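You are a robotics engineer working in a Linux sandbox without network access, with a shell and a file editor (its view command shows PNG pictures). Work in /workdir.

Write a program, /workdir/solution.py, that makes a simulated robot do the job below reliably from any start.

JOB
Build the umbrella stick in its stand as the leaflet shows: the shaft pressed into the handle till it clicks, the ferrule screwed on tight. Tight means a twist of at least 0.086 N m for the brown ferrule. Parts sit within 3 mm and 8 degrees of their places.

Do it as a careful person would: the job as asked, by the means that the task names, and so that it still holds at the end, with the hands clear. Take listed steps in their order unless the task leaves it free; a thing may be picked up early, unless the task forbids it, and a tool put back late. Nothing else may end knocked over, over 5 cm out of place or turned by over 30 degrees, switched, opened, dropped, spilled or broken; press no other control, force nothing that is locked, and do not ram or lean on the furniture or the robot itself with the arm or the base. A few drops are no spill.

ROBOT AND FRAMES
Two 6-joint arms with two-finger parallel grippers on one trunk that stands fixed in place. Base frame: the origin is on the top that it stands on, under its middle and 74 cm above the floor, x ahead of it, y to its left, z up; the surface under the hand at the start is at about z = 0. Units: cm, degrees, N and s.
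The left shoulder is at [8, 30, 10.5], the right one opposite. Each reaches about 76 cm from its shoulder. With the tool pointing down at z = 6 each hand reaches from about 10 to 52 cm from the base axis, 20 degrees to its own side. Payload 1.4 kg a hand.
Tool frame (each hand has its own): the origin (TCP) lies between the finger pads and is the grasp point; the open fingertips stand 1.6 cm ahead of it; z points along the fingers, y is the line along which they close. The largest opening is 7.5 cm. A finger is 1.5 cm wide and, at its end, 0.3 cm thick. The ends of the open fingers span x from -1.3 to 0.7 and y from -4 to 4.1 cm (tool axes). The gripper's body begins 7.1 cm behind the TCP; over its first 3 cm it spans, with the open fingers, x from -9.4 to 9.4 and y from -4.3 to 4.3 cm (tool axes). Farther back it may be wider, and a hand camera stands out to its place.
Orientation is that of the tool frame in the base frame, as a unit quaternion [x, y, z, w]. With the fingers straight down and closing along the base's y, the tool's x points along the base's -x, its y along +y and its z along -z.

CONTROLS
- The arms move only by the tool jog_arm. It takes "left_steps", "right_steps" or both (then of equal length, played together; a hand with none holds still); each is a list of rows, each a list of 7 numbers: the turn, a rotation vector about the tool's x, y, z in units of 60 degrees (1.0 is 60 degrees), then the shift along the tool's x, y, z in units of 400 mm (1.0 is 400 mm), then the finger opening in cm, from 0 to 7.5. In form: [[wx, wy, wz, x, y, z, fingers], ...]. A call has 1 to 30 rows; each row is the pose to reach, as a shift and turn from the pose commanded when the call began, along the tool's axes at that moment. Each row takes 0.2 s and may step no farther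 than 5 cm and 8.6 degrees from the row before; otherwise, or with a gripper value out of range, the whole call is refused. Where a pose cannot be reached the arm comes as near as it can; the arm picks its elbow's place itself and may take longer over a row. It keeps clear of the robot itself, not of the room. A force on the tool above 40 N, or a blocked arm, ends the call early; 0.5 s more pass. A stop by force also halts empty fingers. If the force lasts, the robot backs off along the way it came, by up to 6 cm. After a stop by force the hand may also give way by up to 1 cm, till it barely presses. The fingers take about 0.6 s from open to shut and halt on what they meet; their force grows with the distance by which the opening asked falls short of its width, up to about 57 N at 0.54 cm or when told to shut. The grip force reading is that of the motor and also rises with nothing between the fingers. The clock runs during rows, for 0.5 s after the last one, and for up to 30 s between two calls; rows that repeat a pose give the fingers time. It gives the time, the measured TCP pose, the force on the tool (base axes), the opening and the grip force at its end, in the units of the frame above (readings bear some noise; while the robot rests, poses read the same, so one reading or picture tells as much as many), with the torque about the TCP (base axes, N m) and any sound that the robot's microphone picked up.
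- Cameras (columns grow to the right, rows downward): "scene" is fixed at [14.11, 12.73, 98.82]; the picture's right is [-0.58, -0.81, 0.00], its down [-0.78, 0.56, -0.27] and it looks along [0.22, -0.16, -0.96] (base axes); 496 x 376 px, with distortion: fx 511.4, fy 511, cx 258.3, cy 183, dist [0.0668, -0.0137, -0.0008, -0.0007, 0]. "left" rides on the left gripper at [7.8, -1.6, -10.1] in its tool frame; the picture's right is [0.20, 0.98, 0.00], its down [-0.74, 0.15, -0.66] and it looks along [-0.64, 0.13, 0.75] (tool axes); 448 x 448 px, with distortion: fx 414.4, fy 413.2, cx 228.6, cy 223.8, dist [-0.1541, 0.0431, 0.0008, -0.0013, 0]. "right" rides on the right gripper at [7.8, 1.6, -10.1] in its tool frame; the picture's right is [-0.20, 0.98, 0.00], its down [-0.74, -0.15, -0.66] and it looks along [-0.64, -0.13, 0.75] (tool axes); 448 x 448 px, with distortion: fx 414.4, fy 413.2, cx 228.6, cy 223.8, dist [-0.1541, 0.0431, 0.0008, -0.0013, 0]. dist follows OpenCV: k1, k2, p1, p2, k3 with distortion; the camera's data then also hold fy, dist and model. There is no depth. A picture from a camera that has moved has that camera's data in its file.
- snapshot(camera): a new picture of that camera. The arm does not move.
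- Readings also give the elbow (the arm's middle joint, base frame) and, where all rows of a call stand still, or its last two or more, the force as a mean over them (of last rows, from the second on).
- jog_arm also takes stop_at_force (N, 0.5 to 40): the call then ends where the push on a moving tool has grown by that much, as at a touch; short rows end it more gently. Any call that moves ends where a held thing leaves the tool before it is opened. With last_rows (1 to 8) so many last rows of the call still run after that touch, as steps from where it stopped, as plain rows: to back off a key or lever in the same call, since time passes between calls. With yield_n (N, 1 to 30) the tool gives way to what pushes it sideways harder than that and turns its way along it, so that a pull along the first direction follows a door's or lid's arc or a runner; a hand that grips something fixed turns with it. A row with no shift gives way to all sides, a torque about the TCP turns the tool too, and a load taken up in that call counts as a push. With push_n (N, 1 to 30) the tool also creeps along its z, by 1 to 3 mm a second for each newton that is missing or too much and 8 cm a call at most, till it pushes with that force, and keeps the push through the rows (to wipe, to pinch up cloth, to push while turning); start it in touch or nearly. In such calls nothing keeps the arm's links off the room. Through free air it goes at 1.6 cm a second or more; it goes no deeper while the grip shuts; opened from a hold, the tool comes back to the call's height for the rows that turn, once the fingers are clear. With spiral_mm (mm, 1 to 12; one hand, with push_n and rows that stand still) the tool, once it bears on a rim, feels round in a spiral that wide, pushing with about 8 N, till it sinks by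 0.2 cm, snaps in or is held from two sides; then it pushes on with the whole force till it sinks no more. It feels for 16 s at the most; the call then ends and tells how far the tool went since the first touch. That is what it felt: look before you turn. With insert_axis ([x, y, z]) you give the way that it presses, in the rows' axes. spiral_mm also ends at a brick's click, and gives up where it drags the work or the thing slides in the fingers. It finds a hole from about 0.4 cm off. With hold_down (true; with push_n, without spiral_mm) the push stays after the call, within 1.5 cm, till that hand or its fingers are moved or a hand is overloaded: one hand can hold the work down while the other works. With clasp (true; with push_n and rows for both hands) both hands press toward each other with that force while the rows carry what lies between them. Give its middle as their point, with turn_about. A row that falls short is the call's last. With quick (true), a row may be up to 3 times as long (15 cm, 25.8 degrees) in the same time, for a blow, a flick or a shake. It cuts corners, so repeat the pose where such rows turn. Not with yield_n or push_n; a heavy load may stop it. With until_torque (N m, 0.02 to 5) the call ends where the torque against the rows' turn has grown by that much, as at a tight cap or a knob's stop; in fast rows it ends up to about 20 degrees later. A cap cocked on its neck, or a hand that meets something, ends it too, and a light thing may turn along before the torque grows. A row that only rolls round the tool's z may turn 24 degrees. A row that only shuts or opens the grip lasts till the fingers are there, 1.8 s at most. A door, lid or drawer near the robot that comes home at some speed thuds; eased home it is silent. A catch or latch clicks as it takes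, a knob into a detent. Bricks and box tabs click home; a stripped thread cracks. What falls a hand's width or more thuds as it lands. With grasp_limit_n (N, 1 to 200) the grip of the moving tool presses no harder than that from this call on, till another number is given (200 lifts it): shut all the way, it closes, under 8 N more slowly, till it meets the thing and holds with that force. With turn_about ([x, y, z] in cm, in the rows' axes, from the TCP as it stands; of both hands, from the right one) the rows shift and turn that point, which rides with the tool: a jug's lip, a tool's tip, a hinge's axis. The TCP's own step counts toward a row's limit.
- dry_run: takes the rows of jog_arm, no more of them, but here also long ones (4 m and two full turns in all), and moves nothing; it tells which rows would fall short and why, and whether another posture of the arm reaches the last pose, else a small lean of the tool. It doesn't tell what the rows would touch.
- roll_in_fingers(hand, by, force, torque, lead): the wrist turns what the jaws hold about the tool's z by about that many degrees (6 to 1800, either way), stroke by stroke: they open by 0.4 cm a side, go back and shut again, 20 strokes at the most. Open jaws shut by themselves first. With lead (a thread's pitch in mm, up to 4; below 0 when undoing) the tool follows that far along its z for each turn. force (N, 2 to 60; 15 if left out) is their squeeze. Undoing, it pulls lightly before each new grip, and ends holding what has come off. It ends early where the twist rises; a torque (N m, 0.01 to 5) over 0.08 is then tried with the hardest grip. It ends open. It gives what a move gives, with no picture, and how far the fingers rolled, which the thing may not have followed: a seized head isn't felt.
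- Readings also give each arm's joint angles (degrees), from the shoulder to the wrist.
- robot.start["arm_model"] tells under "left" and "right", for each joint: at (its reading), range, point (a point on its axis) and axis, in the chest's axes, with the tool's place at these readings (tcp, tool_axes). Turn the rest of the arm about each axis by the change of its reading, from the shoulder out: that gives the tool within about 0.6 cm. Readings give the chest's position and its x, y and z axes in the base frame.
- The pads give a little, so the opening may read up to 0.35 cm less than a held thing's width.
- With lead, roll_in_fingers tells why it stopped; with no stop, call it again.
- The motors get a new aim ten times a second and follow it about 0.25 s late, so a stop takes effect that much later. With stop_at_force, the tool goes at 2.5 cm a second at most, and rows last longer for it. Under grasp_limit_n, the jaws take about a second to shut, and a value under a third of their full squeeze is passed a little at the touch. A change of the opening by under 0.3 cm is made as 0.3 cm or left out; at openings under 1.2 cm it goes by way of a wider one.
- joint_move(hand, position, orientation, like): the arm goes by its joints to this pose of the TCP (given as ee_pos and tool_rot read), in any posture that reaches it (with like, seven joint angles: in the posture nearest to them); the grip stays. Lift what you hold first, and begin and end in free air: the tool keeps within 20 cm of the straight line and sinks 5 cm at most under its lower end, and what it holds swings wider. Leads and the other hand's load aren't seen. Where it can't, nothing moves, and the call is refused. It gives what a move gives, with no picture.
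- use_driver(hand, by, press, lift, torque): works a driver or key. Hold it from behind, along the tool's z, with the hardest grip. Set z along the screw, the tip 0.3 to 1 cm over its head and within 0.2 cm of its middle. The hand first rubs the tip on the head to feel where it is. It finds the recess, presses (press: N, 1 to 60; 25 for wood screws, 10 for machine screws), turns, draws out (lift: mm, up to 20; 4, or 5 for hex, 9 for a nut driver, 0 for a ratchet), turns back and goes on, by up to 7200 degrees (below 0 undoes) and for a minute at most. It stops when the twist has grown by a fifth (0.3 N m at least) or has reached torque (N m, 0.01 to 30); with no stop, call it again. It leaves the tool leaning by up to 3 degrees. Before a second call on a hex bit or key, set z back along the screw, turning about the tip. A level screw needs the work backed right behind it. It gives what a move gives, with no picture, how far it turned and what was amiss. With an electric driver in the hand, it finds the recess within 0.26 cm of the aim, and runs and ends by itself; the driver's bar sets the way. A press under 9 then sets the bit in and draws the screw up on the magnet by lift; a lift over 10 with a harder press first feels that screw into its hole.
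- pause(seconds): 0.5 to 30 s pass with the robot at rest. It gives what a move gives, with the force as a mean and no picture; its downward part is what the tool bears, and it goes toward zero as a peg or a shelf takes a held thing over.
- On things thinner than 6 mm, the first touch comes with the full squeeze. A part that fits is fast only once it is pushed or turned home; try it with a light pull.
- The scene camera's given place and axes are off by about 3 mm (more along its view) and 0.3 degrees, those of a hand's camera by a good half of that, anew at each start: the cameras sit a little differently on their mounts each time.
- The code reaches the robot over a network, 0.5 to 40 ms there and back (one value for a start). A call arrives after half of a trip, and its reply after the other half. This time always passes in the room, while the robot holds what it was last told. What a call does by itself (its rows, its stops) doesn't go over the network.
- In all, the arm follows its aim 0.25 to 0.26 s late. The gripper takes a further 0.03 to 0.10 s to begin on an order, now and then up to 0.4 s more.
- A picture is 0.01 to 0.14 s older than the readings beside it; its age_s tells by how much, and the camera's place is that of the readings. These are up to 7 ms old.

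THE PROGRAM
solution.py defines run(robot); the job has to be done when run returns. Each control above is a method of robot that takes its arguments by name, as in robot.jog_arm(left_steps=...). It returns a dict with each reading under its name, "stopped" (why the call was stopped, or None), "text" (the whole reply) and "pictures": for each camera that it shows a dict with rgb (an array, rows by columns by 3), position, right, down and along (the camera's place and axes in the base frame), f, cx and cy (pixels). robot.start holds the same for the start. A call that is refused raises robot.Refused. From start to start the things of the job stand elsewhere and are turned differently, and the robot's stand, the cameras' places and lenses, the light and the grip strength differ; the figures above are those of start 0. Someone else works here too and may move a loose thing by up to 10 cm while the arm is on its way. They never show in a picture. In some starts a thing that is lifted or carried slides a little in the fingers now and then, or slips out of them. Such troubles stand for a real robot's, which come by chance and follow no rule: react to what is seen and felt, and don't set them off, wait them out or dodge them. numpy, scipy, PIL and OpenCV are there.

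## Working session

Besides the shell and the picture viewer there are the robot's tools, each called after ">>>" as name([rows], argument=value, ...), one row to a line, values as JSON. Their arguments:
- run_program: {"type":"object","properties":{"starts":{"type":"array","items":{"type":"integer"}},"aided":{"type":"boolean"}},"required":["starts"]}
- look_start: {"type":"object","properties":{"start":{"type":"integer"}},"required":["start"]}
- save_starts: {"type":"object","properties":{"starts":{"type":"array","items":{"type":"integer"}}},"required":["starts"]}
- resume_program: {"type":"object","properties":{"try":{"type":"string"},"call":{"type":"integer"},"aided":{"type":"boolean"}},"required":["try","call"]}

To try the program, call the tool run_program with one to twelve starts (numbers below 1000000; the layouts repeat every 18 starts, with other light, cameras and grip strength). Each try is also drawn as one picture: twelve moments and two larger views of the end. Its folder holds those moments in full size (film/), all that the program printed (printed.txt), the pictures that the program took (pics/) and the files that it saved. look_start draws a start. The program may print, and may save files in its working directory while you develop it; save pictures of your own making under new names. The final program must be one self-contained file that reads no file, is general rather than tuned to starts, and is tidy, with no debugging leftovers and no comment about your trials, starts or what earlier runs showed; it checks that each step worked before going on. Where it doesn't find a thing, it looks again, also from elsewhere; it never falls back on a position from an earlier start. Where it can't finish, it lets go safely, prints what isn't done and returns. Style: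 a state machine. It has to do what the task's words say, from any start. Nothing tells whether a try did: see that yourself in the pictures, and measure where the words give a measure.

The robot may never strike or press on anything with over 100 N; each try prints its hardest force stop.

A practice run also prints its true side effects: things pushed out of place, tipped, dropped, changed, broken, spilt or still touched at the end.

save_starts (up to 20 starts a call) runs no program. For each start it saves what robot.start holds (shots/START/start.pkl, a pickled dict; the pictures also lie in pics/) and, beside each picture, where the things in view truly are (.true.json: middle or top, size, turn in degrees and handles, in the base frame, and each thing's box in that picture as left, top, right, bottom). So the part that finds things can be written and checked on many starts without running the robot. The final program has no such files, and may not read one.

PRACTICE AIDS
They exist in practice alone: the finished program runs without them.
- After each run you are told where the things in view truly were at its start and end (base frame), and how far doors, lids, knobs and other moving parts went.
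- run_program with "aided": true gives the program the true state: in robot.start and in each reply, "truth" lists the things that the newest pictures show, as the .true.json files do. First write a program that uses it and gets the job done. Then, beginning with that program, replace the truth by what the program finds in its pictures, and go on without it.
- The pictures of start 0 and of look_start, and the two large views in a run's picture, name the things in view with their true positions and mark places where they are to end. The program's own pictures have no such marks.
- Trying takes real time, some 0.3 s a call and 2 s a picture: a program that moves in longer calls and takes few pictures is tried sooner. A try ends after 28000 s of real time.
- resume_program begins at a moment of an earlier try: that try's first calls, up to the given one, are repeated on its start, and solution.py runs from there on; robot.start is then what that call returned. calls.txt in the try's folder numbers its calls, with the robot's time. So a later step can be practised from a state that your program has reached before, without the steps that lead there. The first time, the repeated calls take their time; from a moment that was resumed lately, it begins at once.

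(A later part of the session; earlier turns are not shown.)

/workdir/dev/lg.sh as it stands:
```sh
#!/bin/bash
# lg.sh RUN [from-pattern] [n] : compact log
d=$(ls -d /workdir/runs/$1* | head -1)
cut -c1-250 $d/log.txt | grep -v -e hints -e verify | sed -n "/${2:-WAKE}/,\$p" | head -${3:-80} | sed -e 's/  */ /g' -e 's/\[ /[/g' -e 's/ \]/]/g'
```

View /workdir/v/a.png

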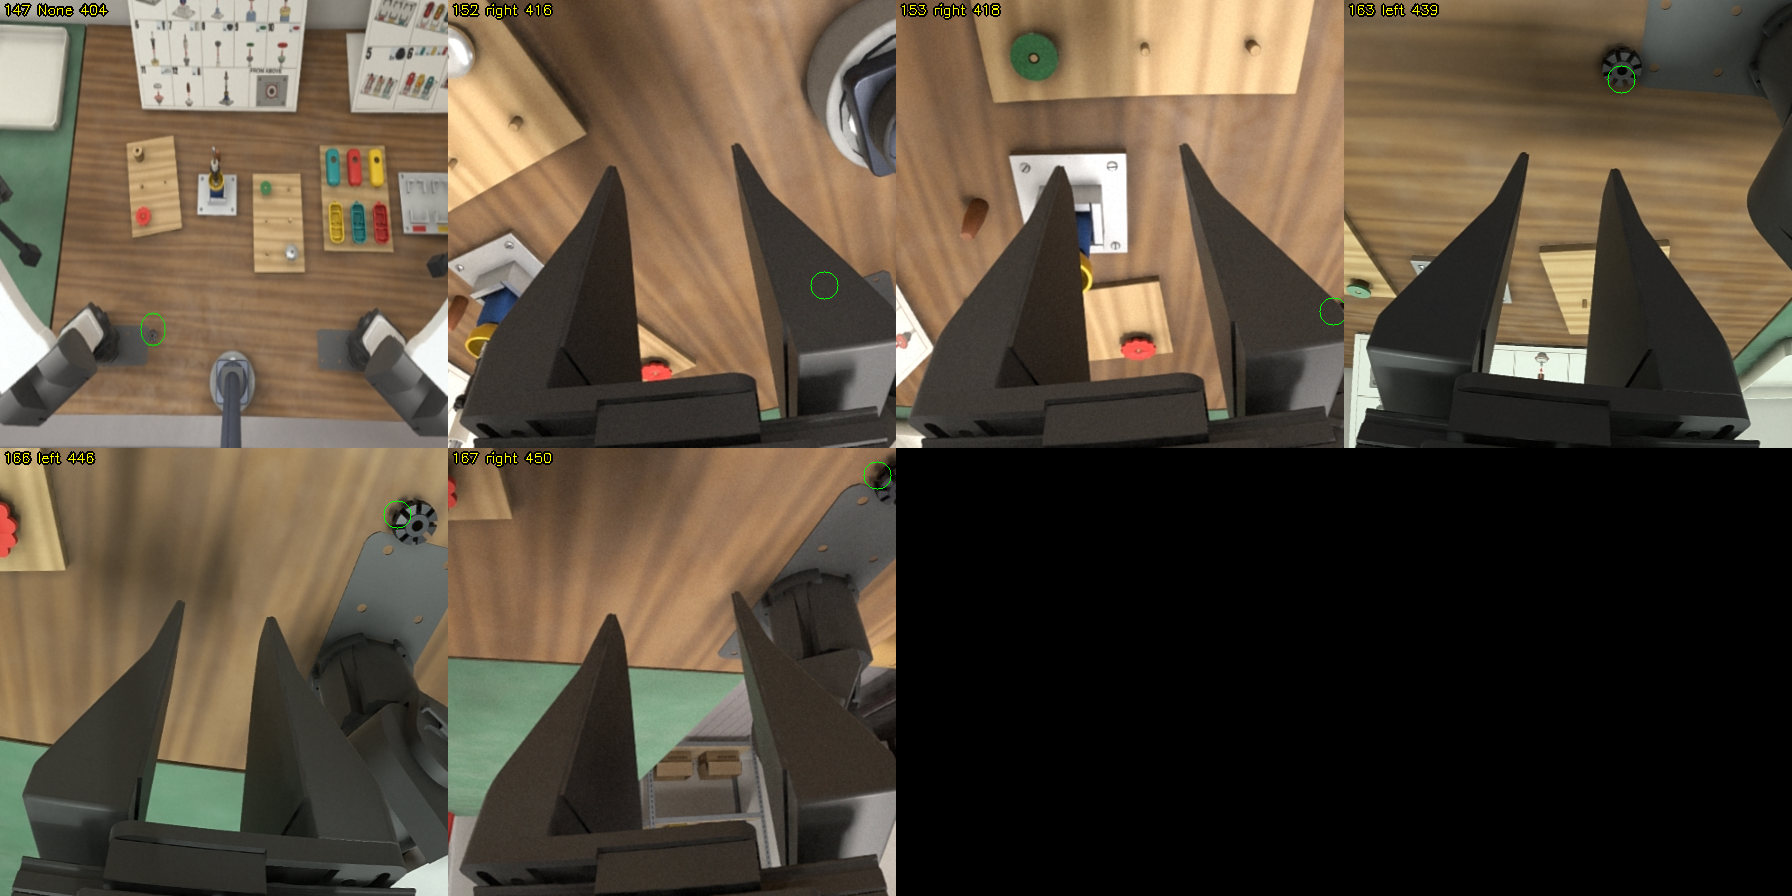

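```bash
cd /workdir; cat src/c_motion.py
```

```text
# ------------------------------------------------------------------------------ arms in motion

OPEN = 7.5
TRAVEL_FLOOR = 6.0
FRICTION = np.array([0.35, 1.0, 0.85, 1.0, 0.65, 0.7])        # degrees that a moving joint trails its aim
STIFFNESS = np.array([1.4, 1.4, 1.4, 0.16, 0.16, 0.16])       # N m per degree between aim and joint
BREAKAWAY = np.array([0.55, 1.45, 1.2, 1.3, 0.9, 1.05])       # smallest pulse that moves a resting joint

FINGER_BALLS = np.array([(x, radius, z, radius) for z, radius, xs in (
    (1.38, 0.22, (-0.35, 0.1, 0.5)), (0.7, 0.27, (-0.9, -0.25, 0.45)), (0.0, 0.33, (-1.5, -0.6, 0.4)),
    (-1.0, 0.5, (-2.3, -1.0, 0.25)), (-2.2, 0.7, (-3.2, -1.6, 0.0)), (-3.6, 0.95, (-4.4, -2.3, -0.2)),
    (-5.8, 1.3, (-8.3, -6.3, -4.3, -2.3, -0.5))) for x in xs])
BODY_BALLS = np.array(
    [(x, y, -8.0, 1.25) for x in (-8.6, -6.5, -4.4, -2.3, -0.3) for y in (-3.2, -1.1, 1.1, 3.2)]
    + [(-4.4, 0, z, 3.2) for z in (-11, -14, -17, -20)] + [(-8.3, 0, -9.8, 1.7), (-8.4, 0, -16.6, 3.4)])
CAMERA_BALLS = np.array([(x, 0.2 * x, -12 + 0.08 * x, 0.8) for x in (0, 1.7, 3.4, 5.1, 6.8)]
                        + [(8.7, 1.8, -11.1, 1.6)])
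TRUNK = [(0, 5.6, 5.5), (0, 3.4, 15), (-3, 3.4, 100)]           # x, radius, top
SPACING = 2.0                                                   # kept between the arms


class Arm:
    """What is known of one arm: its readings, its aim, its friction and what it holds."""

    def __init__(self, hand, start):
        self.hand, self.nominal = hand, Chain(hand, start)
        self.slack = np.zeros(6)
        self.lag = np.array([-FRICTION, FRICTION])
        self.pulse = np.array([BREAKAWAY, BREAKAWAY])
        self.grip = OPEN
        self.load, self.refused = None, []
        self.q = None
        self.read(start)
        self.aim = self.q.copy()
        self.nominal_mount = inverse(self.nominal.frames(self.q)[0]) @ View(start["pictures"][hand]).pose
        self.chain, self.mount = copy.copy(self.nominal), self.nominal_mount

    def read(self, reply):
        """Takes the motor angles from a reply, sharpened by the finer readings of the tool's pose."""
        q = np.delete(np.array(reply[self.hand + "_joint angles"], float), 2)
        tool = self.nominal.frames(q)[0]
        rotation = Rotation.from_quat(reply[self.hand + "_tool_rot"]).as_matrix()
        miss = np.r_[reply[self.hand + "_ee_pos"] - tool[:3, 3], turn_of(rotation @ tool[:3, :3].T), np.zeros(6)]
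        weight = 1 / np.repeat([0.008, 0.06, 0.035, 0.035], 3)
        system = np.vstack([self.nominal.twists(q, tool[:3, 3]), np.eye(6)])
        q += np.linalg.lstsq(system * weight[:, None], miss * weight, rcond=None)[0]
        if self.q is not None:
            self.slack = np.clip(self.slack - (q - self.q), -PLAY, PLAY)
        self.q = q
        self.opening = reply[self.hand + "_grip_width"]
        self.force, self.torque = (np.array(reply[self.hand + key], float) for key in ("_force", "_torque"))

    @property
    def links(self):
        return self.chain.links(self.q) + self.slack

    @property
    def tool(self):
        return self.chain.frames(self.links)[0]

    @property
    def rest(self):
        """The aim, relative to the joints, at which friction holds them best."""
        return self.lag.mean(0)

    def rows(self, aims, grips):
        start = inverse(self.chain.frames(self.aim)[0])
        steps = [start @ tool for tool in self.chain.frames(np.array(aims))[0]]
        return [[*map(float, turn_of(s[:3, :3]) / 60), *map(float, s[:3, 3] / 40), float(grip)]
                for s, grip in zip(steps, grips)]

    def shoulder(self, motors):
        return self.chain.frames(motors)[1][..., :2, :].mean(-2)

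    def balls(self, motors, opening=None, load=True):
        """Centres (n, m, 3) and radii (m) of balls that cover the arm; the finger balls come first."""
        motors = np.atleast_2d(motors)
        tools, p, _ = self.chain.frames(motors + self.chain.links(motors[0]) - motors[0])
        finger = FINGER_BALLS + [0, (opening or max(self.opening, self.grip)) / 2, 0, 0]
        local = [finger, finger * [1, -1, 1, 1], BODY_BALLS, CAMERA_BALLS * [1, self.chain.side, 1, 1]]
        if load and self.load is not None:
            covering = self.load.shape.balls
            local.append(np.c_[carry(self.load.place, covering[:, :3]), covering[:, 3]])
        local = np.vstack(local)
        centres = local[:, :3] @ tools[:, :3, :3].transpose(0, 2, 1) + tools[:, None, :3, 3]
        links = [p[:, j] + share * (p[:, j + 1] - p[:, j]) for j in (1, 2) for share in (0.25, 0.5, 0.75, 1.0)]
        return np.concatenate([centres, np.stack(links, 1)], 1), np.r_[local[:, 3], 4.5, 4.5, 4.5, 6, 4.5, 4.5, 4.5, 4.5]


def prism(place, half=(0.0, 0.0), radius=0.0, top=0.0):
    """An upright obstacle: a rectangle with rounded corners that reaches up to a height."""
    return [place[0, 3], place[1, 3], *unit(place[:2, 0] + 1e-9), *half, radius, top]


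def prism_distance(points, prisms):
    """Distances (..., k) of points from upright obstacles; below zero inside."""
    x, y, c, s, half_x, half_y, radius, top = np.asarray(prisms, float).T
    dx, dy = points[..., :1] - x, points[..., 1:2] - y
    u, v = abs(c * dx + s * dy) - half_x, abs(c * dy - s * dx) - half_y
    side = np.hypot(np.maximum(u, 0), np.maximum(v, 0)) + np.minimum(np.maximum(u, v), 0) - radius
    over = points[..., 2:] - top
    return np.hypot(np.maximum(side, 0), np.maximum(over, 0)) + np.minimum(np.maximum(side, over), 0)


class Rig:
    """Both arms, moved through a room whose obstacles are known."""

    def __init__(self, robot):
        self.robot = robot
        self.left, self.right = self.arms = [Arm(hand, robot.start) for hand in ("left", "right")]
        self.heard, self.random = "", np.random.default_rng(0)
        self.reset()

    def reset(self):
        """Forgets the calibration and the room."""
        for arm in self.arms:
            arm.chain, arm.mount = copy.copy(arm.nominal), arm.nominal_mount
        bases = [prism(pose(arm.chain.base), (0, 7.1), 4.8, 7.8) for arm in self.arms]
        self.obstacles = {"robot": bases + [prism(pose([x, 0, 0]), radius=radius, top=top) for x, radius, top in TRUNK]}
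        self.wall, self.scene_error, self.tints = None, np.eye(4), {}

    def other(self, arm):
        return self.right if arm is self.left else self.left

    # -- talking to the robot

    def take(self, reply):
        for arm in self.arms:
            arm.read(reply)
        self.heard += " ".join(line for line in reply["text"].splitlines() if "sound" in line or "heard" in line)
        self.note(reply)  #DBG
        return reply

    def send(self, arm, aims, grips=None, **options):
        """Plays a list of motor aims, one row each."""
        grips = [arm.grip] * len(aims) if grips is None else grips
        aims, rows = np.clip(aims, arm.chain.low + 0.3, arm.chain.high - 0.3), []
        for before, aim, grip in zip([arm.aim, *aims], aims, grips):
            a, b = arm.chain.frames([before, aim])[0]
            pieces = int(max(norm(b[:3, 3] - a[:3, 3]) / 4.7, norm(turn_of(b[:3, :3] @ a[:3, :3].T)) / 8.2)) + 1
            rows += [(between, grip) for between in np.linspace(before, aim, pieces + 1)[1:]]
        aims, grips = zip(*rows)
        for first in range(0, len(aims), 30):
            part = slice(first, first + 30)
            try:
                reply = self.robot.jog_arm(**{arm.hand + "_steps": arm.rows(aims[part], grips[part])}, **options)
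            except self.robot.Refused as refusal:
                raise Trouble(f"a move was refused: {refusal}")
            self.take(reply)
            arm.aim, arm.grip = np.array(aims[part][-1]), grips[part][-1]
            AIMS[self.calls] = arm.hand, arm.aim.copy(), options  #DBG
            if reply["stopped"] or "out of reach" in reply["text"]:
                arm.refused += [aims[part][int(row) - 1] for row in re.findall(r"\(row (\d+):", reply["text"])]
                self.regain(arm)
                raise Trouble(f"a move ended early: {reply['stopped'] or 'out of reach'}")

    def regain(self, arm):
        """After a move that ended early, makes the aim known again by setting it to where the arm is."""
        arm.aim = arm.q.copy()
        tool = arm.nominal.frames(arm.aim)[0]
        try:
            self.take(self.robot.joint_move(hand=arm.hand, position=tool[:3, 3].tolist(),
                                            orientation=Rotation.from_matrix(tool[:3, :3]).as_quat().tolist()))
        except self.robot.Refused:
            pass

    def snapshot(self, arm=None):
        camera = arm.hand if arm else "scene"
        reply = self.robot.snapshot(camera=camera)
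        self.truth = reply.get("truth")  #DBG
        picture = reply["pictures"][camera]
        view = View(picture)
        view.arm, view.tint = arm, self.tints.get(camera, view.tint)
        view.tools = {a.hand: a.tool for a in self.arms}
        view.openings = {a.hand: a.opening for a in self.arms}
        if arm:
            view.motors, view.slack = arm.q.copy(), arm.slack.copy()
            view.pose = arm.tool @ arm.mount
        else:
            view.pose = self.scene_error @ view.pose
        self.keep(view, picture)  #DBG
        return view

    # -- moving against friction

    def follow(self, arm, path, speed=2.0, learn=True, **options):
        """Runs along a path of motor angles at `speed` cm a row, with the aim ahead by each joint's friction."""
        path = np.vstack([arm.q, path])
        dense = np.vstack([np.linspace(a, b, int(abs(b - a).max()) + 2) for a, b in zip(path, path[1:])])
        changes = np.diff(arm.chain.frames(dense)[0], axis=0)
        steps = np.max([norm(changes[:, :3, 3], axis=1), 0.55 * deg(norm(changes[:, :3, :3], axis=(1, 2))) / np.sqrt(2),
                        0.5 * norm(np.diff(dense, axis=0), axis=1)], 0)
        length = np.r_[0, np.cumsum(steps)]
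        count = int(length[-1] / speed) + 3
        pace = np.minimum(np.minimum(np.arange(count), np.arange(count)[::-1] * 0.7) + 0.6, 2.0)
        while length[-1] * pace.max() / pace.sum() > speed * 1.1:
            pace = np.insert(pace, pace.argmax(), pace.max())
        marks = np.r_[0, np.cumsum(pace)] / pace.sum() * length[-1]
        points = np.array([np.interp(marks, length, joint) for joint in dense.T]).T
        drift, aims, furthest = np.zeros(6), [], points[0]
        for point in points[1:]:
            drift = np.where(abs(point - furthest) > 0.12, np.sign(point - furthest), drift)
            furthest = np.where((point - furthest) * drift > 0, point, furthest)
            aims.append(point + np.select([drift < 0, drift > 0], arm.lag, arm.rest))
        self.send(arm, aims + aims[-1:], **options)
        if learn:
            for j in np.flatnonzero(abs(points[-1] - points[max(-6, -len(points))]) > 1.0):
                way = int(drift[j] > 0)
                trailing = np.clip((arm.aim[j] - arm.q[j]) * drift[j], -0.3, 2.0) * drift[j]
                arm.lag[way, j] += 0.25 * (trailing - arm.lag[way, j])

    def straight(self, arm, goal, start=None):
        """Motor angles along the straight line to a tool pose, or None if some lie out of reach."""
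        start = arm.chain.tool(arm.q) if start is None else start
        count = int(max(norm(goal[:3, 3] - start[:3, 3]), norm(turn_of(goal[:3, :3] @ start[:3, :3].T)) / 5)) + 1
        path = [arm.chain.motors(blend(start, goal, (k + 1) / count), 0.3) for k in range(count)]
        return None if any(q is None for q in path) else np.array(path)

    def slide(self, arm, goal, speed=0.8, **options):
        path = self.straight(arm, goal)
        if path is None:
            raise Trouble("a straight move is out of reach")
        self.follow(arm, path, speed, **options)

    def draw(self, arm, shift, speed):
        """Moves the tool straight by a shift, or by as much of it as is in reach."""
        for share in (1.0, 0.8, 0.6, 0.4):
            path = self.straight(arm, moved(arm.tool, share * shift))
            if path is not None:
                return self.follow(arm, path, speed)

    def nudge(self, arm, change):
        """Moves resting joints by fractions of a degree: a short pulse of the aim breaks them loose."""
        way, joints = (change > 0).astype(int), np.arange(6)
        size, before, slack = np.minimum(abs(change), 0.6), arm.q, arm.slack
        kick = np.sign(change) * (arm.pulse[way, joints] + 1.3 * size)
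        landing = before + arm.rest + change
        self.send(arm, [np.where(size > 0, landing + kick - np.sign(change) * size, landing), landing])
        gone = (arm.q - before) * np.sign(change)
        arm.slack = np.where(abs(arm.q - before) > 0.15, -0.3 * PLAY * np.sign(arm.q - before), slack)
        NUDGES.append((arm.hand, before, change, kick, arm.rest, arm.q - before))  #DBG
        adjust = np.select([gone < 0.35 * abs(change), gone > 1.5 * abs(change) + 0.05], [0.14, -0.2], 0.0)
        arm.pulse[way, joints] = np.clip(arm.pulse[way, joints] + adjust * (size > 0), 0.4 * BREAKAWAY, 1.8 * BREAKAWAY)

    def settle(self, arm, goal, point=(0, 0, 0), within=(0.1, 0.1, 1.5, 2.0), course=UP, tries=12):
        """Nudges the tool until a point of it lies as at the goal pose. Returns the miss in tolerances.

        `within` allows a miss beside a course, in height, in tilt and in heading.
        """
        gauge = np.diag(1 / np.repeat(within, (2, 1, 2, 1)))
        gauge[:2, 2] = -course[:2] / course[2] / within[0]
        ease = np.array([0.12, 0.2, 0.25, 0.5, 0.6, 0.7])
        for attempt in range(tries + 1):
            tool = arm.tool
            miss = gauge @ np.r_[carry(goal, point) - carry(tool, point), turn_of(goal[:3, :3] @ tool[:3, :3].T)]
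            worst = max(norm(miss[:2]), abs(miss[2]), norm(miss[3:5]), abs(miss[5]))
            if worst <= 1 or attempt == tries:
                self.log("settle", attempt, worst.round(1)) if worst > 1 or attempt > 7 else None  #DBG
                return worst
            system = gauge @ arm.chain.twists(arm.links, carry(tool, point))
            change = np.zeros(6)
            for count in range(1, 7):
                options = []
                for joints in map(list, itertools.combinations(range(6), count)):
                    a = system[:, joints]
                    step = np.linalg.solve(a.T @ a + np.diag(0.01 / ease[joints] ** 2), a.T @ miss)
                    options.append((norm(miss - a @ step) + 0.1 * norm(step / ease[joints]), joints, step))
                cost, joints, step = min(options, key=lambda option: option[0])
                if norm(miss - system[:, joints] @ step) < 0.7 or count == 6:
                    change[joints] = step
                    break
            if abs(change).max() > 1.2:
                self.follow(arm, [arm.q + change], 0.5)
            else:
                self.nudge(arm, change)

    def set_grip(self, arm, opening, **options):
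        self.send(arm, [arm.q + arm.rest] * 3, [opening] * 3, **options)

    def squeeze(self, arm, newtons):
        self.set_grip(arm, 0.0, grasp_limit_n=newtons)
        self.set_grip(arm, 0.0)

    def clicked(self):
        return "snap" in self.heard or "click" in self.heard

    # -- keeping clear

    def gaps(self, arm, motors, skip=(), opening=None, load=True, partner=None):
        """For each set of motor angles: the arm's smallest gap to anything else, and its height over the table."""
        motors = np.atleast_2d(motors)
        centres, radii = arm.balls(motors, opening, load)
        prisms = [p for name, group in self.obstacles.items() if name not in skip for p in group]
        reach = prism_distance(centres, prisms)
        reach[:, -8:, :2] = np.inf
        gaps = reach.min(-1)
        if self.wall is not None:
            local = carry(inverse(self.wall), centres)
            gaps = np.minimum(gaps, np.maximum(local[..., 2], -local[..., 0]))
        other = self.other(arm)
        partner = other.q if partner is None else partner
        theirs, their_radii = other.balls(partner)
        theirs, their_radii = np.vstack([theirs[0], other.shoulder(partner)]), np.r_[their_radii + SPACING, 6.2]
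        squares = (centres ** 2).sum(-1)[..., None] + (theirs ** 2).sum(-1) - 2 * centres @ theirs.T
        between = np.sqrt(np.maximum(squares, 0)) - radii[:, None] - their_radii
        own = np.concatenate([arm.shoulder(motors)[:, None], centres[:, -8:-5]], 1)
        folded = norm(centres[:, :-8, None] - own[:, None], axis=-1) - radii[:-8, None] - (6.1, 5.5, 5.5, 5.5)
        refused = [abs(motors - q).max(1) / 8 for q in arm.refused]
        return (np.min([(gaps - radii).min(1), between.min((1, 2)), folded.min((1, 2)), *refused], 0),
                (centres[..., 2] - radii).min(1))

    def clearance(self, arm, motors, floor=0.0, **options):
        gaps, heights = self.gaps(arm, motors, **options)
        return min(gaps.min(), heights.min() - floor)

    def route(self, arm, goal, margin=2.0):
        """A path of motor angles to the goal that keeps clear of everything, or None."""
        ends = np.array(self.gaps(arm, [arm.q, goal]))[..., None]

        def free(a, b):
            line = np.linspace(a, b, int(abs(b - a).max() / 1.5) + 2)
            away = np.array([abs(line - end).max(1) for end in (arm.q, goal)])
            need = np.minimum([[margin], [TRAVEL_FLOOR + margin]], (ends - 0.3 + [[[0.08]], [[0.15]]] * away).min(1))
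            return np.all(np.array(self.gaps(arm, line)) >= need)

        if free(arm.q, goal):
            return [goal]
        low, high = arm.chain.low + 3, arm.chain.high - 3
        trees = [[[arm.q]], [[goal]]]
        for attempt in range(400):
            mine, theirs = trees[attempt % 2], trees[1 - attempt % 2]
            branch = mine[0 if attempt < 40 else self.random.integers(len(mine))]
            share = self.random.uniform(0, 0.6)
            point = branch[-1] + share * (theirs[0][0] - branch[-1])
            point += self.random.normal(size=6) * [10, 14, 14, 14, 4, 4] * self.random.uniform(0.4, 1.4) + [0, -10, 3, -3, 0, 0]
            point = np.clip(point, low, high)
            if not free(branch[-1], point):
                continue
            mine.append(branch + [point])
            for end in sorted(theirs, key=lambda b: abs(b[-1] - point).max())[:3]:
                if free(point, end[-1]):
                    path = mine[-1] + end[::-1] if attempt % 2 == 0 else end + mine[-1][::-1]
                    for _ in range(3):
                        for k in range(1, len(path) - 1):
                            nearer = 0.65 * path[k] + 0.175 * (path[k - 1] + path[k + 1])
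                            if free(path[k - 1], nearer) and free(nearer, path[k + 1]):
                                path[k] = nearer
                    return path[1:]
        return None

    def go(self, arm, goal):
        """Goes through free air to a set of motor angles, by a wider way if the robot refuses one. Returns whether it did."""
        for margin in (2.0, 3.5, 5.0):
            path = None if goal is None else self.route(arm, goal, margin) or self.route(arm, goal, 1.0)
            if path is None:
                break
            try:
                if abs(goal - arm.q).max() > 1:
                    self.follow(arm, path, 3.2)
                return True
            except Trouble as trouble:
                self.log("TRAVEL", trouble, np.array(path))  #DBG
                if "reach" not in str(trouble):
                    raise
        return False

    def travel(self, arm, goal):
        if not self.go(arm, goal):
            raise Trouble("there is no free way for the arm")
```

```bash
cd /workdir; cat dev/move_test.py | head -50
```

```text
import sys;sys.path.insert(0,'/workdir/dev')
from env import *
from env import _U
from multiprocessing import Pool
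def ck(run,pat='PICK_handle'):
    job=_U(open(sorted(glob.glob(f'/workdir/runs/{run}/ck_*{pat}*'))[0],'rb')).load()[0];rig=job.rig
    rig.obstacles['robot']=[prism(pose(arm.nominal.base), (0, 7.1), 4.8, 7.8) for arm in rig.arms]+[prism(pose([x, 0, 0]), radius=radius, top=top) for x, radius, top in TRUNK]
    for a in rig.arms: a.refused=[]
    for t in job.bench.things.values(): t.shape=SHAPES[t.name]
    if isinstance(rig.wall,tuple): rig.wall=rig.wall[0]@pose([-rig.wall[1],0,0])
    rig.log=lambda *a:None;return job
def one(run):
    job=ck(run);b,P,rig=job.bench,job.planner,job.rig;R=np.random.default_rng(int(run.split('start')[1])+int(os.environ.get('SEED',0)));out=[];n=collections.Counter()
    for name in PARTS:
        t0=b.things.get(name)
        if t0 is None: continue
        if name!='shaft':
          b.forget(name)
          for k in range(3):
            for _ in range(50):
                p=middle_of(t0)*[1,1,0]+spin(2,R.uniform(0,360))[:,0]*R.uniform(5,10)
                lie=is_tall(name) and R.random()<(.7 if name=='runner' else .25)
                rot=spin(2,R.uniform(0,360))@spin(1,(83 if name=='runner' else 90)*lie);sh=SHAPES[name]
                t=Thing(name,pose(p-UP*((sh.points-sh.middle)@rot[2]).min()-rot@sh.middle,rot))
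                pts=carry(t.place,sh.points)*[1,1,0];obs=[q for key,g in rig.obstacles.items() if key!='clutter' for q in g]+[prism(pose(c),radius=.8,top=3) for c in b.clutter]
                if prism_distance(pts,obs).min()>.5 and b.open_table(pts,1).all() and p[1]<38 and p[0]>-3: break
            else: continue
            g=P.grasp(t.at(t.place));g2=g or P.grasp(t.at(t.place),False);n['D' if g else 'i' if g2 else 'N']+=1
            if not g2: out.append('%s%s(%.0f,%.0f)%.1f'%(name,'~'*int(lie),*p[:2],prism_distance(pts,obs).min()))
        b.forget(name);job.name=name;job.tick_off();rig.obstacles["stick"] = [p for thing in job.mounted() for p in footprint(thing)]
    return run,int(run.split('start')[1])%18,dict(n),out
if __name__=='__main__':
    runs={}
    for d in sorted(glob.glob('/workdir/runs/01[78]*')+glob.glob('/workdir/runs/022*')):
        if glob.glob(d+'/ck_*PICK_handle*'): runs[int(d.split('start')[1])%18]=os.path.basename(d)
    for r in Pool(2).imap(one,[runs[k] for k in sorted(runs)]): print(*r,flush=True)
```

```bash
cd /workdir; bash dev/lg.sh 031_start354 "PICK spring" 75 | grep -v "REPLY None" | cut -c1-200; cut -c1-230 runs/031_start354/log.txt | grep -e "hints spring" -e "verify spring"  | sed -e 's/  */ /g' -e 's/array//g' | head -24
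```

```text
[251 522s] == PICK spring
[251 522s] == PICK ferrule
[251 522s] grasp right False 7.5 lean 30 world 30 az 32 open 3.3 [49.82 -1.31 0.04]
[256 534s] glance 30 0.66 [-0.03 -0.08 -0.07] [-0. 0. 0.43] <50.0 -0.9 1.9 t0 y-106>
[259 537s] glance 31 0.68 [0.02 0.01 0.03] [-0. -0. 0.68] <50.0 -0.9 1.9 t0 y-106>
[263 542s] gripped 1.54 8.7
[265 546s] lifted 32 1.54 0.41 <50.1 -1.2 6.1 t1 y-109>
[265 546s] == SET_ASIDE ferrule
[265 546s] resting place [20. 2. 0.] [-0. -0. 1.] 30.121866414936655
[274 568s] == NEXT ferrule
[274 568s] == PICK spring
[274 568s] TROUBLE no hand can get at it 
[274 568s] == RECOVER spring
[276 573s] == FIND spring
[284 594s] fixture board 1 0.65 [38.75 -12. 0.] 0 3
[284 594s] fixture board 2 0.79 [40.2 20.18 0.] 6 3
[326 713s] == PICK spring
[326 713s] grasp right True 7.5 lean 38 world 38 az 16 open 2.9 [50.03 -10.41 -0.41]
[331 728s] glance 33 0.27 [0.37 -0.11 0.56] [0. 0. -0.04] <19.2 17.6 1.3 t0 y178>
[334 731s] glance 34 0.22 [0.05 0.04 0.12] [-0. -0. 0.11] <19.2 17.6 1.3 t0 y178>
[342 740s] gripped 1.28 12.8
[344 744s] lifted 35 1.28 0.01 <19.2 17.6 1.3 t0 y178>
[344 744s] == THREAD spring
[348 752s] measure 36 [0.01 0.01 0.05] held [-1.22 -0.09 -1.11] 0.0 target [0.17 0.27 -0.26] [-0.2 0.1] rel [0.34 0.09 25.48] tilt 0.4 <19.2 17.6 1.3 t0 y178>
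[351 758s] measure 37 [0.06 0.05 0.05] held [0.02 -0.06 -0.] 0.0 target [0.11 0.32 0.15] [0. 0.9] rel [0.61 0.2 23.24] tilt 4.3 <19.2 17.6 1.3 t0 y178>
[351 758s] settle 0 12.8
[358 766s] measure 38 [0.04 0.08 0.08] held [-0.23 -0.05 -0.45] -0.0 target [0.05 0.23 0.03] [-0. 1.5] rel [-0.1 -0.43 22.03] tilt 1.2 <19.2 17.6 1.3 t0 y178>
[358 766s] settle 0 2.8
[366 775s] settle 8 0.5
[368 775s] measure 39 [0.09 0.08 0.02] held [0.02 -0.06 -0.] -0.0 target [0.35 0.05 0.01] [0.6 1.6] rel [-0.42 -0.24 21.9] tilt 1.1 <19.2 17.6 1.3 t0 y178>
[368 775s] settle 0 2.9
[376 783s] settle 8 1.1
[378 783s] measure 40 [0.08 0.08 0.05] held [0. 0.06 0.] -0.0 target [0.29 0.09 0.27] [1.4 2.] rel [-0.39 -0.15 21.69] tilt 1.5 <19.2 17.6 1.3 t0 y178>
[378 783s] settle 0 2.6
[386 792s] settle 8 2.3
[388 792s] measure 41 [0.09 0.08 0.02] held [-0.01 -0.03 0.] 0.0 target [0.17 0.17 0.34] [2. 2.7] rel [-0.17 -0.42 21.38] tilt 1.6 <19.2 17.6 1.3 t0 y178>
[388 792s] settle 0 3.2
[396 801s] settle 8 2.5
[397 802s] sank 1.1 dq [0.05 1.17 0.03 0.25 0. 0.] [-1.7 -2.1 1.1]
[399 802s] measure 42 [0.07 0.08 0.06] held [0.09 0. 0.12] -0.0 target [0.41 0.4 -0.18] [3. 3.3] rel [-0.42 -0.47 20.62] tilt 0.2 <19.2 17.6 1.3 t0 y178>
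[399 802s] enter 0 depth 0.71 beside 0.63
[402 806s] measure 43 [0.03 0.05 0.03] held [-0.03 -0.12 -0.26] 0.0 target [0.1 0.2 -0.02] [2.2 2.6] rel [-0.25 -0.56 21.49] tilt 1.3 <19.2 17.6 1.3 t0 y178>
[402 806s] settle 0 6.2
[410 814s] settle 8 3.6
[412 814s] measure 44 [0.04 0.03 0.02] held [0.01 -0.02 0.01] -0.0 target [0.32 0.21 -0.11] [2.9 2.9] rel [-0.54 -0.45 21.57] tilt 0.4 <19.2 17.6 1.3 t0 y178>
[412 814s] settle 0 6.0
[420 821s] settle 8 3.9
[422 821s] measure 45 [0.04 0.03 0.03] held [0.07 0.03 0.07] 0.0 target [0.24 0.11 -0.11] [3.5 3.6] rel [-0.54 -0.33 21.49] tilt 0.8 <19.2 17.6 1.3 t0 y178>
[422 821s] settle 0 4.9
[426 826s] REPLY stopped in row 2 (right hand): the held thing left the tool; the commanded pose is now the measured one ['heard: thud', 'stopped in row 2 (right hand): the held thing left the tool; t
[427 827s] TROUBLE a move ended early: stopped in row 2 (right hand): the held thing left the tool; the commanded pose is now the measured one 
[427 827s] == RECOVER spring
[427 827s] TROUBLE it slipped out of the fingers 
[427 827s] == RECOVER spring
[430 837s] == CHECK spring
[432 837s] on stand 6.7 [0. 0.] 46 <19.2 17.6 1.3 t0 y178> 
[435 841s] on stand 6.7 [0.21] 47 <19.2 17.6 1.3 t0 y178> <35.0 4.5 3.6 t0 y-1>
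[437 845s] on stand 6.7 [0.22] 48 <19.2 17.6 1.3 t0 y178> <35.0 4.5 3.6 t0 y-1>
[439 852s] on stand 6.7 [0.36] 49 <19.2 17.6 1.3 t0 y178> <35.0 4.5 3.6 t0 y-1>
[439 852s] on stand 17.3 [0. 0.26 0.38 0.29 0.19] 50 <19.2 17.6 1.3 t0 y178> <35.0 4.5 3.6 t0 y-1>
[439 852s] on stand 17.8 [0. 0.29 0.2 0.16 0.12] 51 <19.2 17.6 1.3 t0 y178> <35.0 4.5 3.6 t0 y-1>
[439 852s] on stand 18.3 [0. 0.29 0.2 0.18 0.12] 52 <19.2 17.6 1.3 t0 y178> <35.0 4.5 3.6 t0 y-1>
[439 852s] on stand 18.8 [0. 0.3 0.13 0.14 0.08] 53 <19.2 17.6 1.3 t0 y178> <35.0 4.5 3.6 t0 y-1>
[439 852s] on stand 19.3 [0. 0.22 0.08 0.17 0.07] 54 <19.2 17.6 1.3 t0 y178> <35.0 4.5 3.6 t0 y-1>
[439 852s] on stand 19.8 [0. 0.21 0.15 0.2 0.12] 55 <19.2 17.6 1.3 t0 y178> <35.0 4.5 3.6 t0 y-1>
[439 852s] on stand 20.3 [0. 0.18 0.12 0.1 0.13] 56 <19.2 17.6 1.3 t0 y178> <35.0 4.5 3.6 t0 y-1>
[439 852s] on stand 20.8 [0. 0.18 0.22 0.14 0.14] 57 <19.2 17.6 1.3 t0 y178> <35.0 4.5 3.6 t0 y-1>
[439 852s] on stand 21.3 [0. 0.19 0. 0. 0.] 58 <19.2 17.6 1.3 t0 y178> <35.0 4.5 3.6 t0 y-1>
[439 852s] TROUBLE it is not to be seen on the stand 
[439 852s] == RECOVER spring
[441 856s] == FIND spring
[449 879s] fixture board 1 0.76 [39.12 -12.24 0.] 177 3
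[449 879s] fixture board 2 0.79 [40.2 20.18 0.] 6 3
[494 1014s] == PICK spring
[494 1014s] grasp right True 7.5 lean 38 world 38 az 67 open 2.9 [19.4 17.49 -0.41]
[94 265s] hints spring [(0.59, ([ 51., -11.])), (0.32, ([ 7., -3.])), (0.23, ([ 34., -32.])), (0.23, ([ 33., -35.])), (0.19, ([ 27., -34.])), (0.19, ([ 44., -30.])), (0.18, ([ 33., -30.]))]
[94 265s] verify spring [ 51.43 -11.07 0.6 ] 2 0.38 [ 50.11 -10.35 1.67] [ 0. -0. 1.]
[94 265s] verify spring [ 6.58 -2.72 0.6 ] 2 0.02 [ 5.02 -1.22 1.04] [ 0.7 0.71 -0.07]
[94 265s] verify spring [ 33.97 -32.44 0.6 ] 2 0.06 [ 32.55 -31.08 0.4 ] [-0.02 -1. 0. ]
[94 265s] verify spring [ 33.17 -34.56 0.6 ] 2 0.04 [ 31.78 -33.42 0.23] [-0.97 -0.23 -0.07]
[94 265s] hints spring [(0.67, ([ 51., -11.])), (0.59, ([54., 9.])), (0.57, ([ 49., -10.])), (0.45, ([62., 46.])), (0.45, ([38., 3.])), (0.42, ([40., 7.])), (0.41, ([54., -2.]))]
[94 265s] verify spring [ 51.16 -10.84 0.6 ] 2 0.37 [ 50.11 -10.33 1.68] [ 0. -0. 1.]
[94 265s] verify spring [54.24 8.64 0.6 ] 2 0.52 [53.86 8.25 0.91] [-0.24 0.95 0.22]
[94 265s] verify spring [48.78 -9.94 2.2 ] 2 0.38 [ 49.92 -10.43 1.92] [-0. 0. 1.]
[97 302s] verify spring [62.14 46.5 0.6 ] 2 0.07 [61.56 46.63 1.15] [ 1. -0.01 -0.02]
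[97 302s] verify spring [38.46 2.92 1.4 ] 3 0.46 [37.88 3.99 1.54] [ 0.05 -0.99 -0.1 ]
[97 302s] verify spring [40.04 6.6 0.6 ] 2 0.21 [38.72 6.87 0.41] [-0.14 0.99 0.09]
[97 302s] verify spring [54.12 -2.49 0.6 ] 2 0.43 [53.58 -1.92 0.52] [ 0.04 1. -0.01]
[284 594s] hints spring [(0.33, ([ 7., -3.])), (0.23, ([ 33., -35.])), (0.23, ([ 34., -33.])), (0.2, ([ 26., -32.])), (0.19, ([ 44., -30.])), (0.19, ([ 33., -30.])), (0.18, ([ 27., -34.]))]
[288 610s] verify spring [ 6.53 -2.65 0.6 ] 2 0.04 [ 5.02 -1.19 1.12] [ 0.57 0.81 -0.16]
[292 620s] verify spring [ 33.17 -34.56 0.6 ] 2 0.02 [ 31.67 -33.89 0.55] [-0.73 -0.6 -0.32]
[298 638s] verify spring [ 34.1 -32.63 0.6 ] 1 0.1 [ 32.46 -31.15 0.41] [-0.71 -0.71 0.04]
[302 649s] verify spring [ 25.55 -32.32 1.3 ] 2 0.03 [ 24.14 -31.11 0.82] [0.04 1. 0.05]
[306 656s] verify spring [ 44.36 -29.71 0.6 ] 2 0.01 [ 45.62 -28.55 0.9 ] [ 0.01 -1. -0.01]
[306 656s] verify spring [ 32.74 -30.26 1.3 ] 3 0.05 [ 32.63 -30.43 0.38] [-0.27 0.94 -0.2 ]
[306 656s] verify spring [ 27.45 -34.49 0.6 ] 2 0.03 [ 29.02 -33.93 0.85] [-1. 0.03 0.02]
[308 664s] hints spring [(0.35, ([ 48., -10.])), (0.34, ([2., 7.]))]
[312 672s] verify spring [ 48.26 -10.35 2.2 ] 2 0.43 [ 49.64 -10.29 1.92] [-0. -0. 1.]
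[315 683s] verify spring [2.24 7.12 1.3 ] 2 0.08 [2.32 6.91 0.95] [ 0.04 1. -0.03]
```

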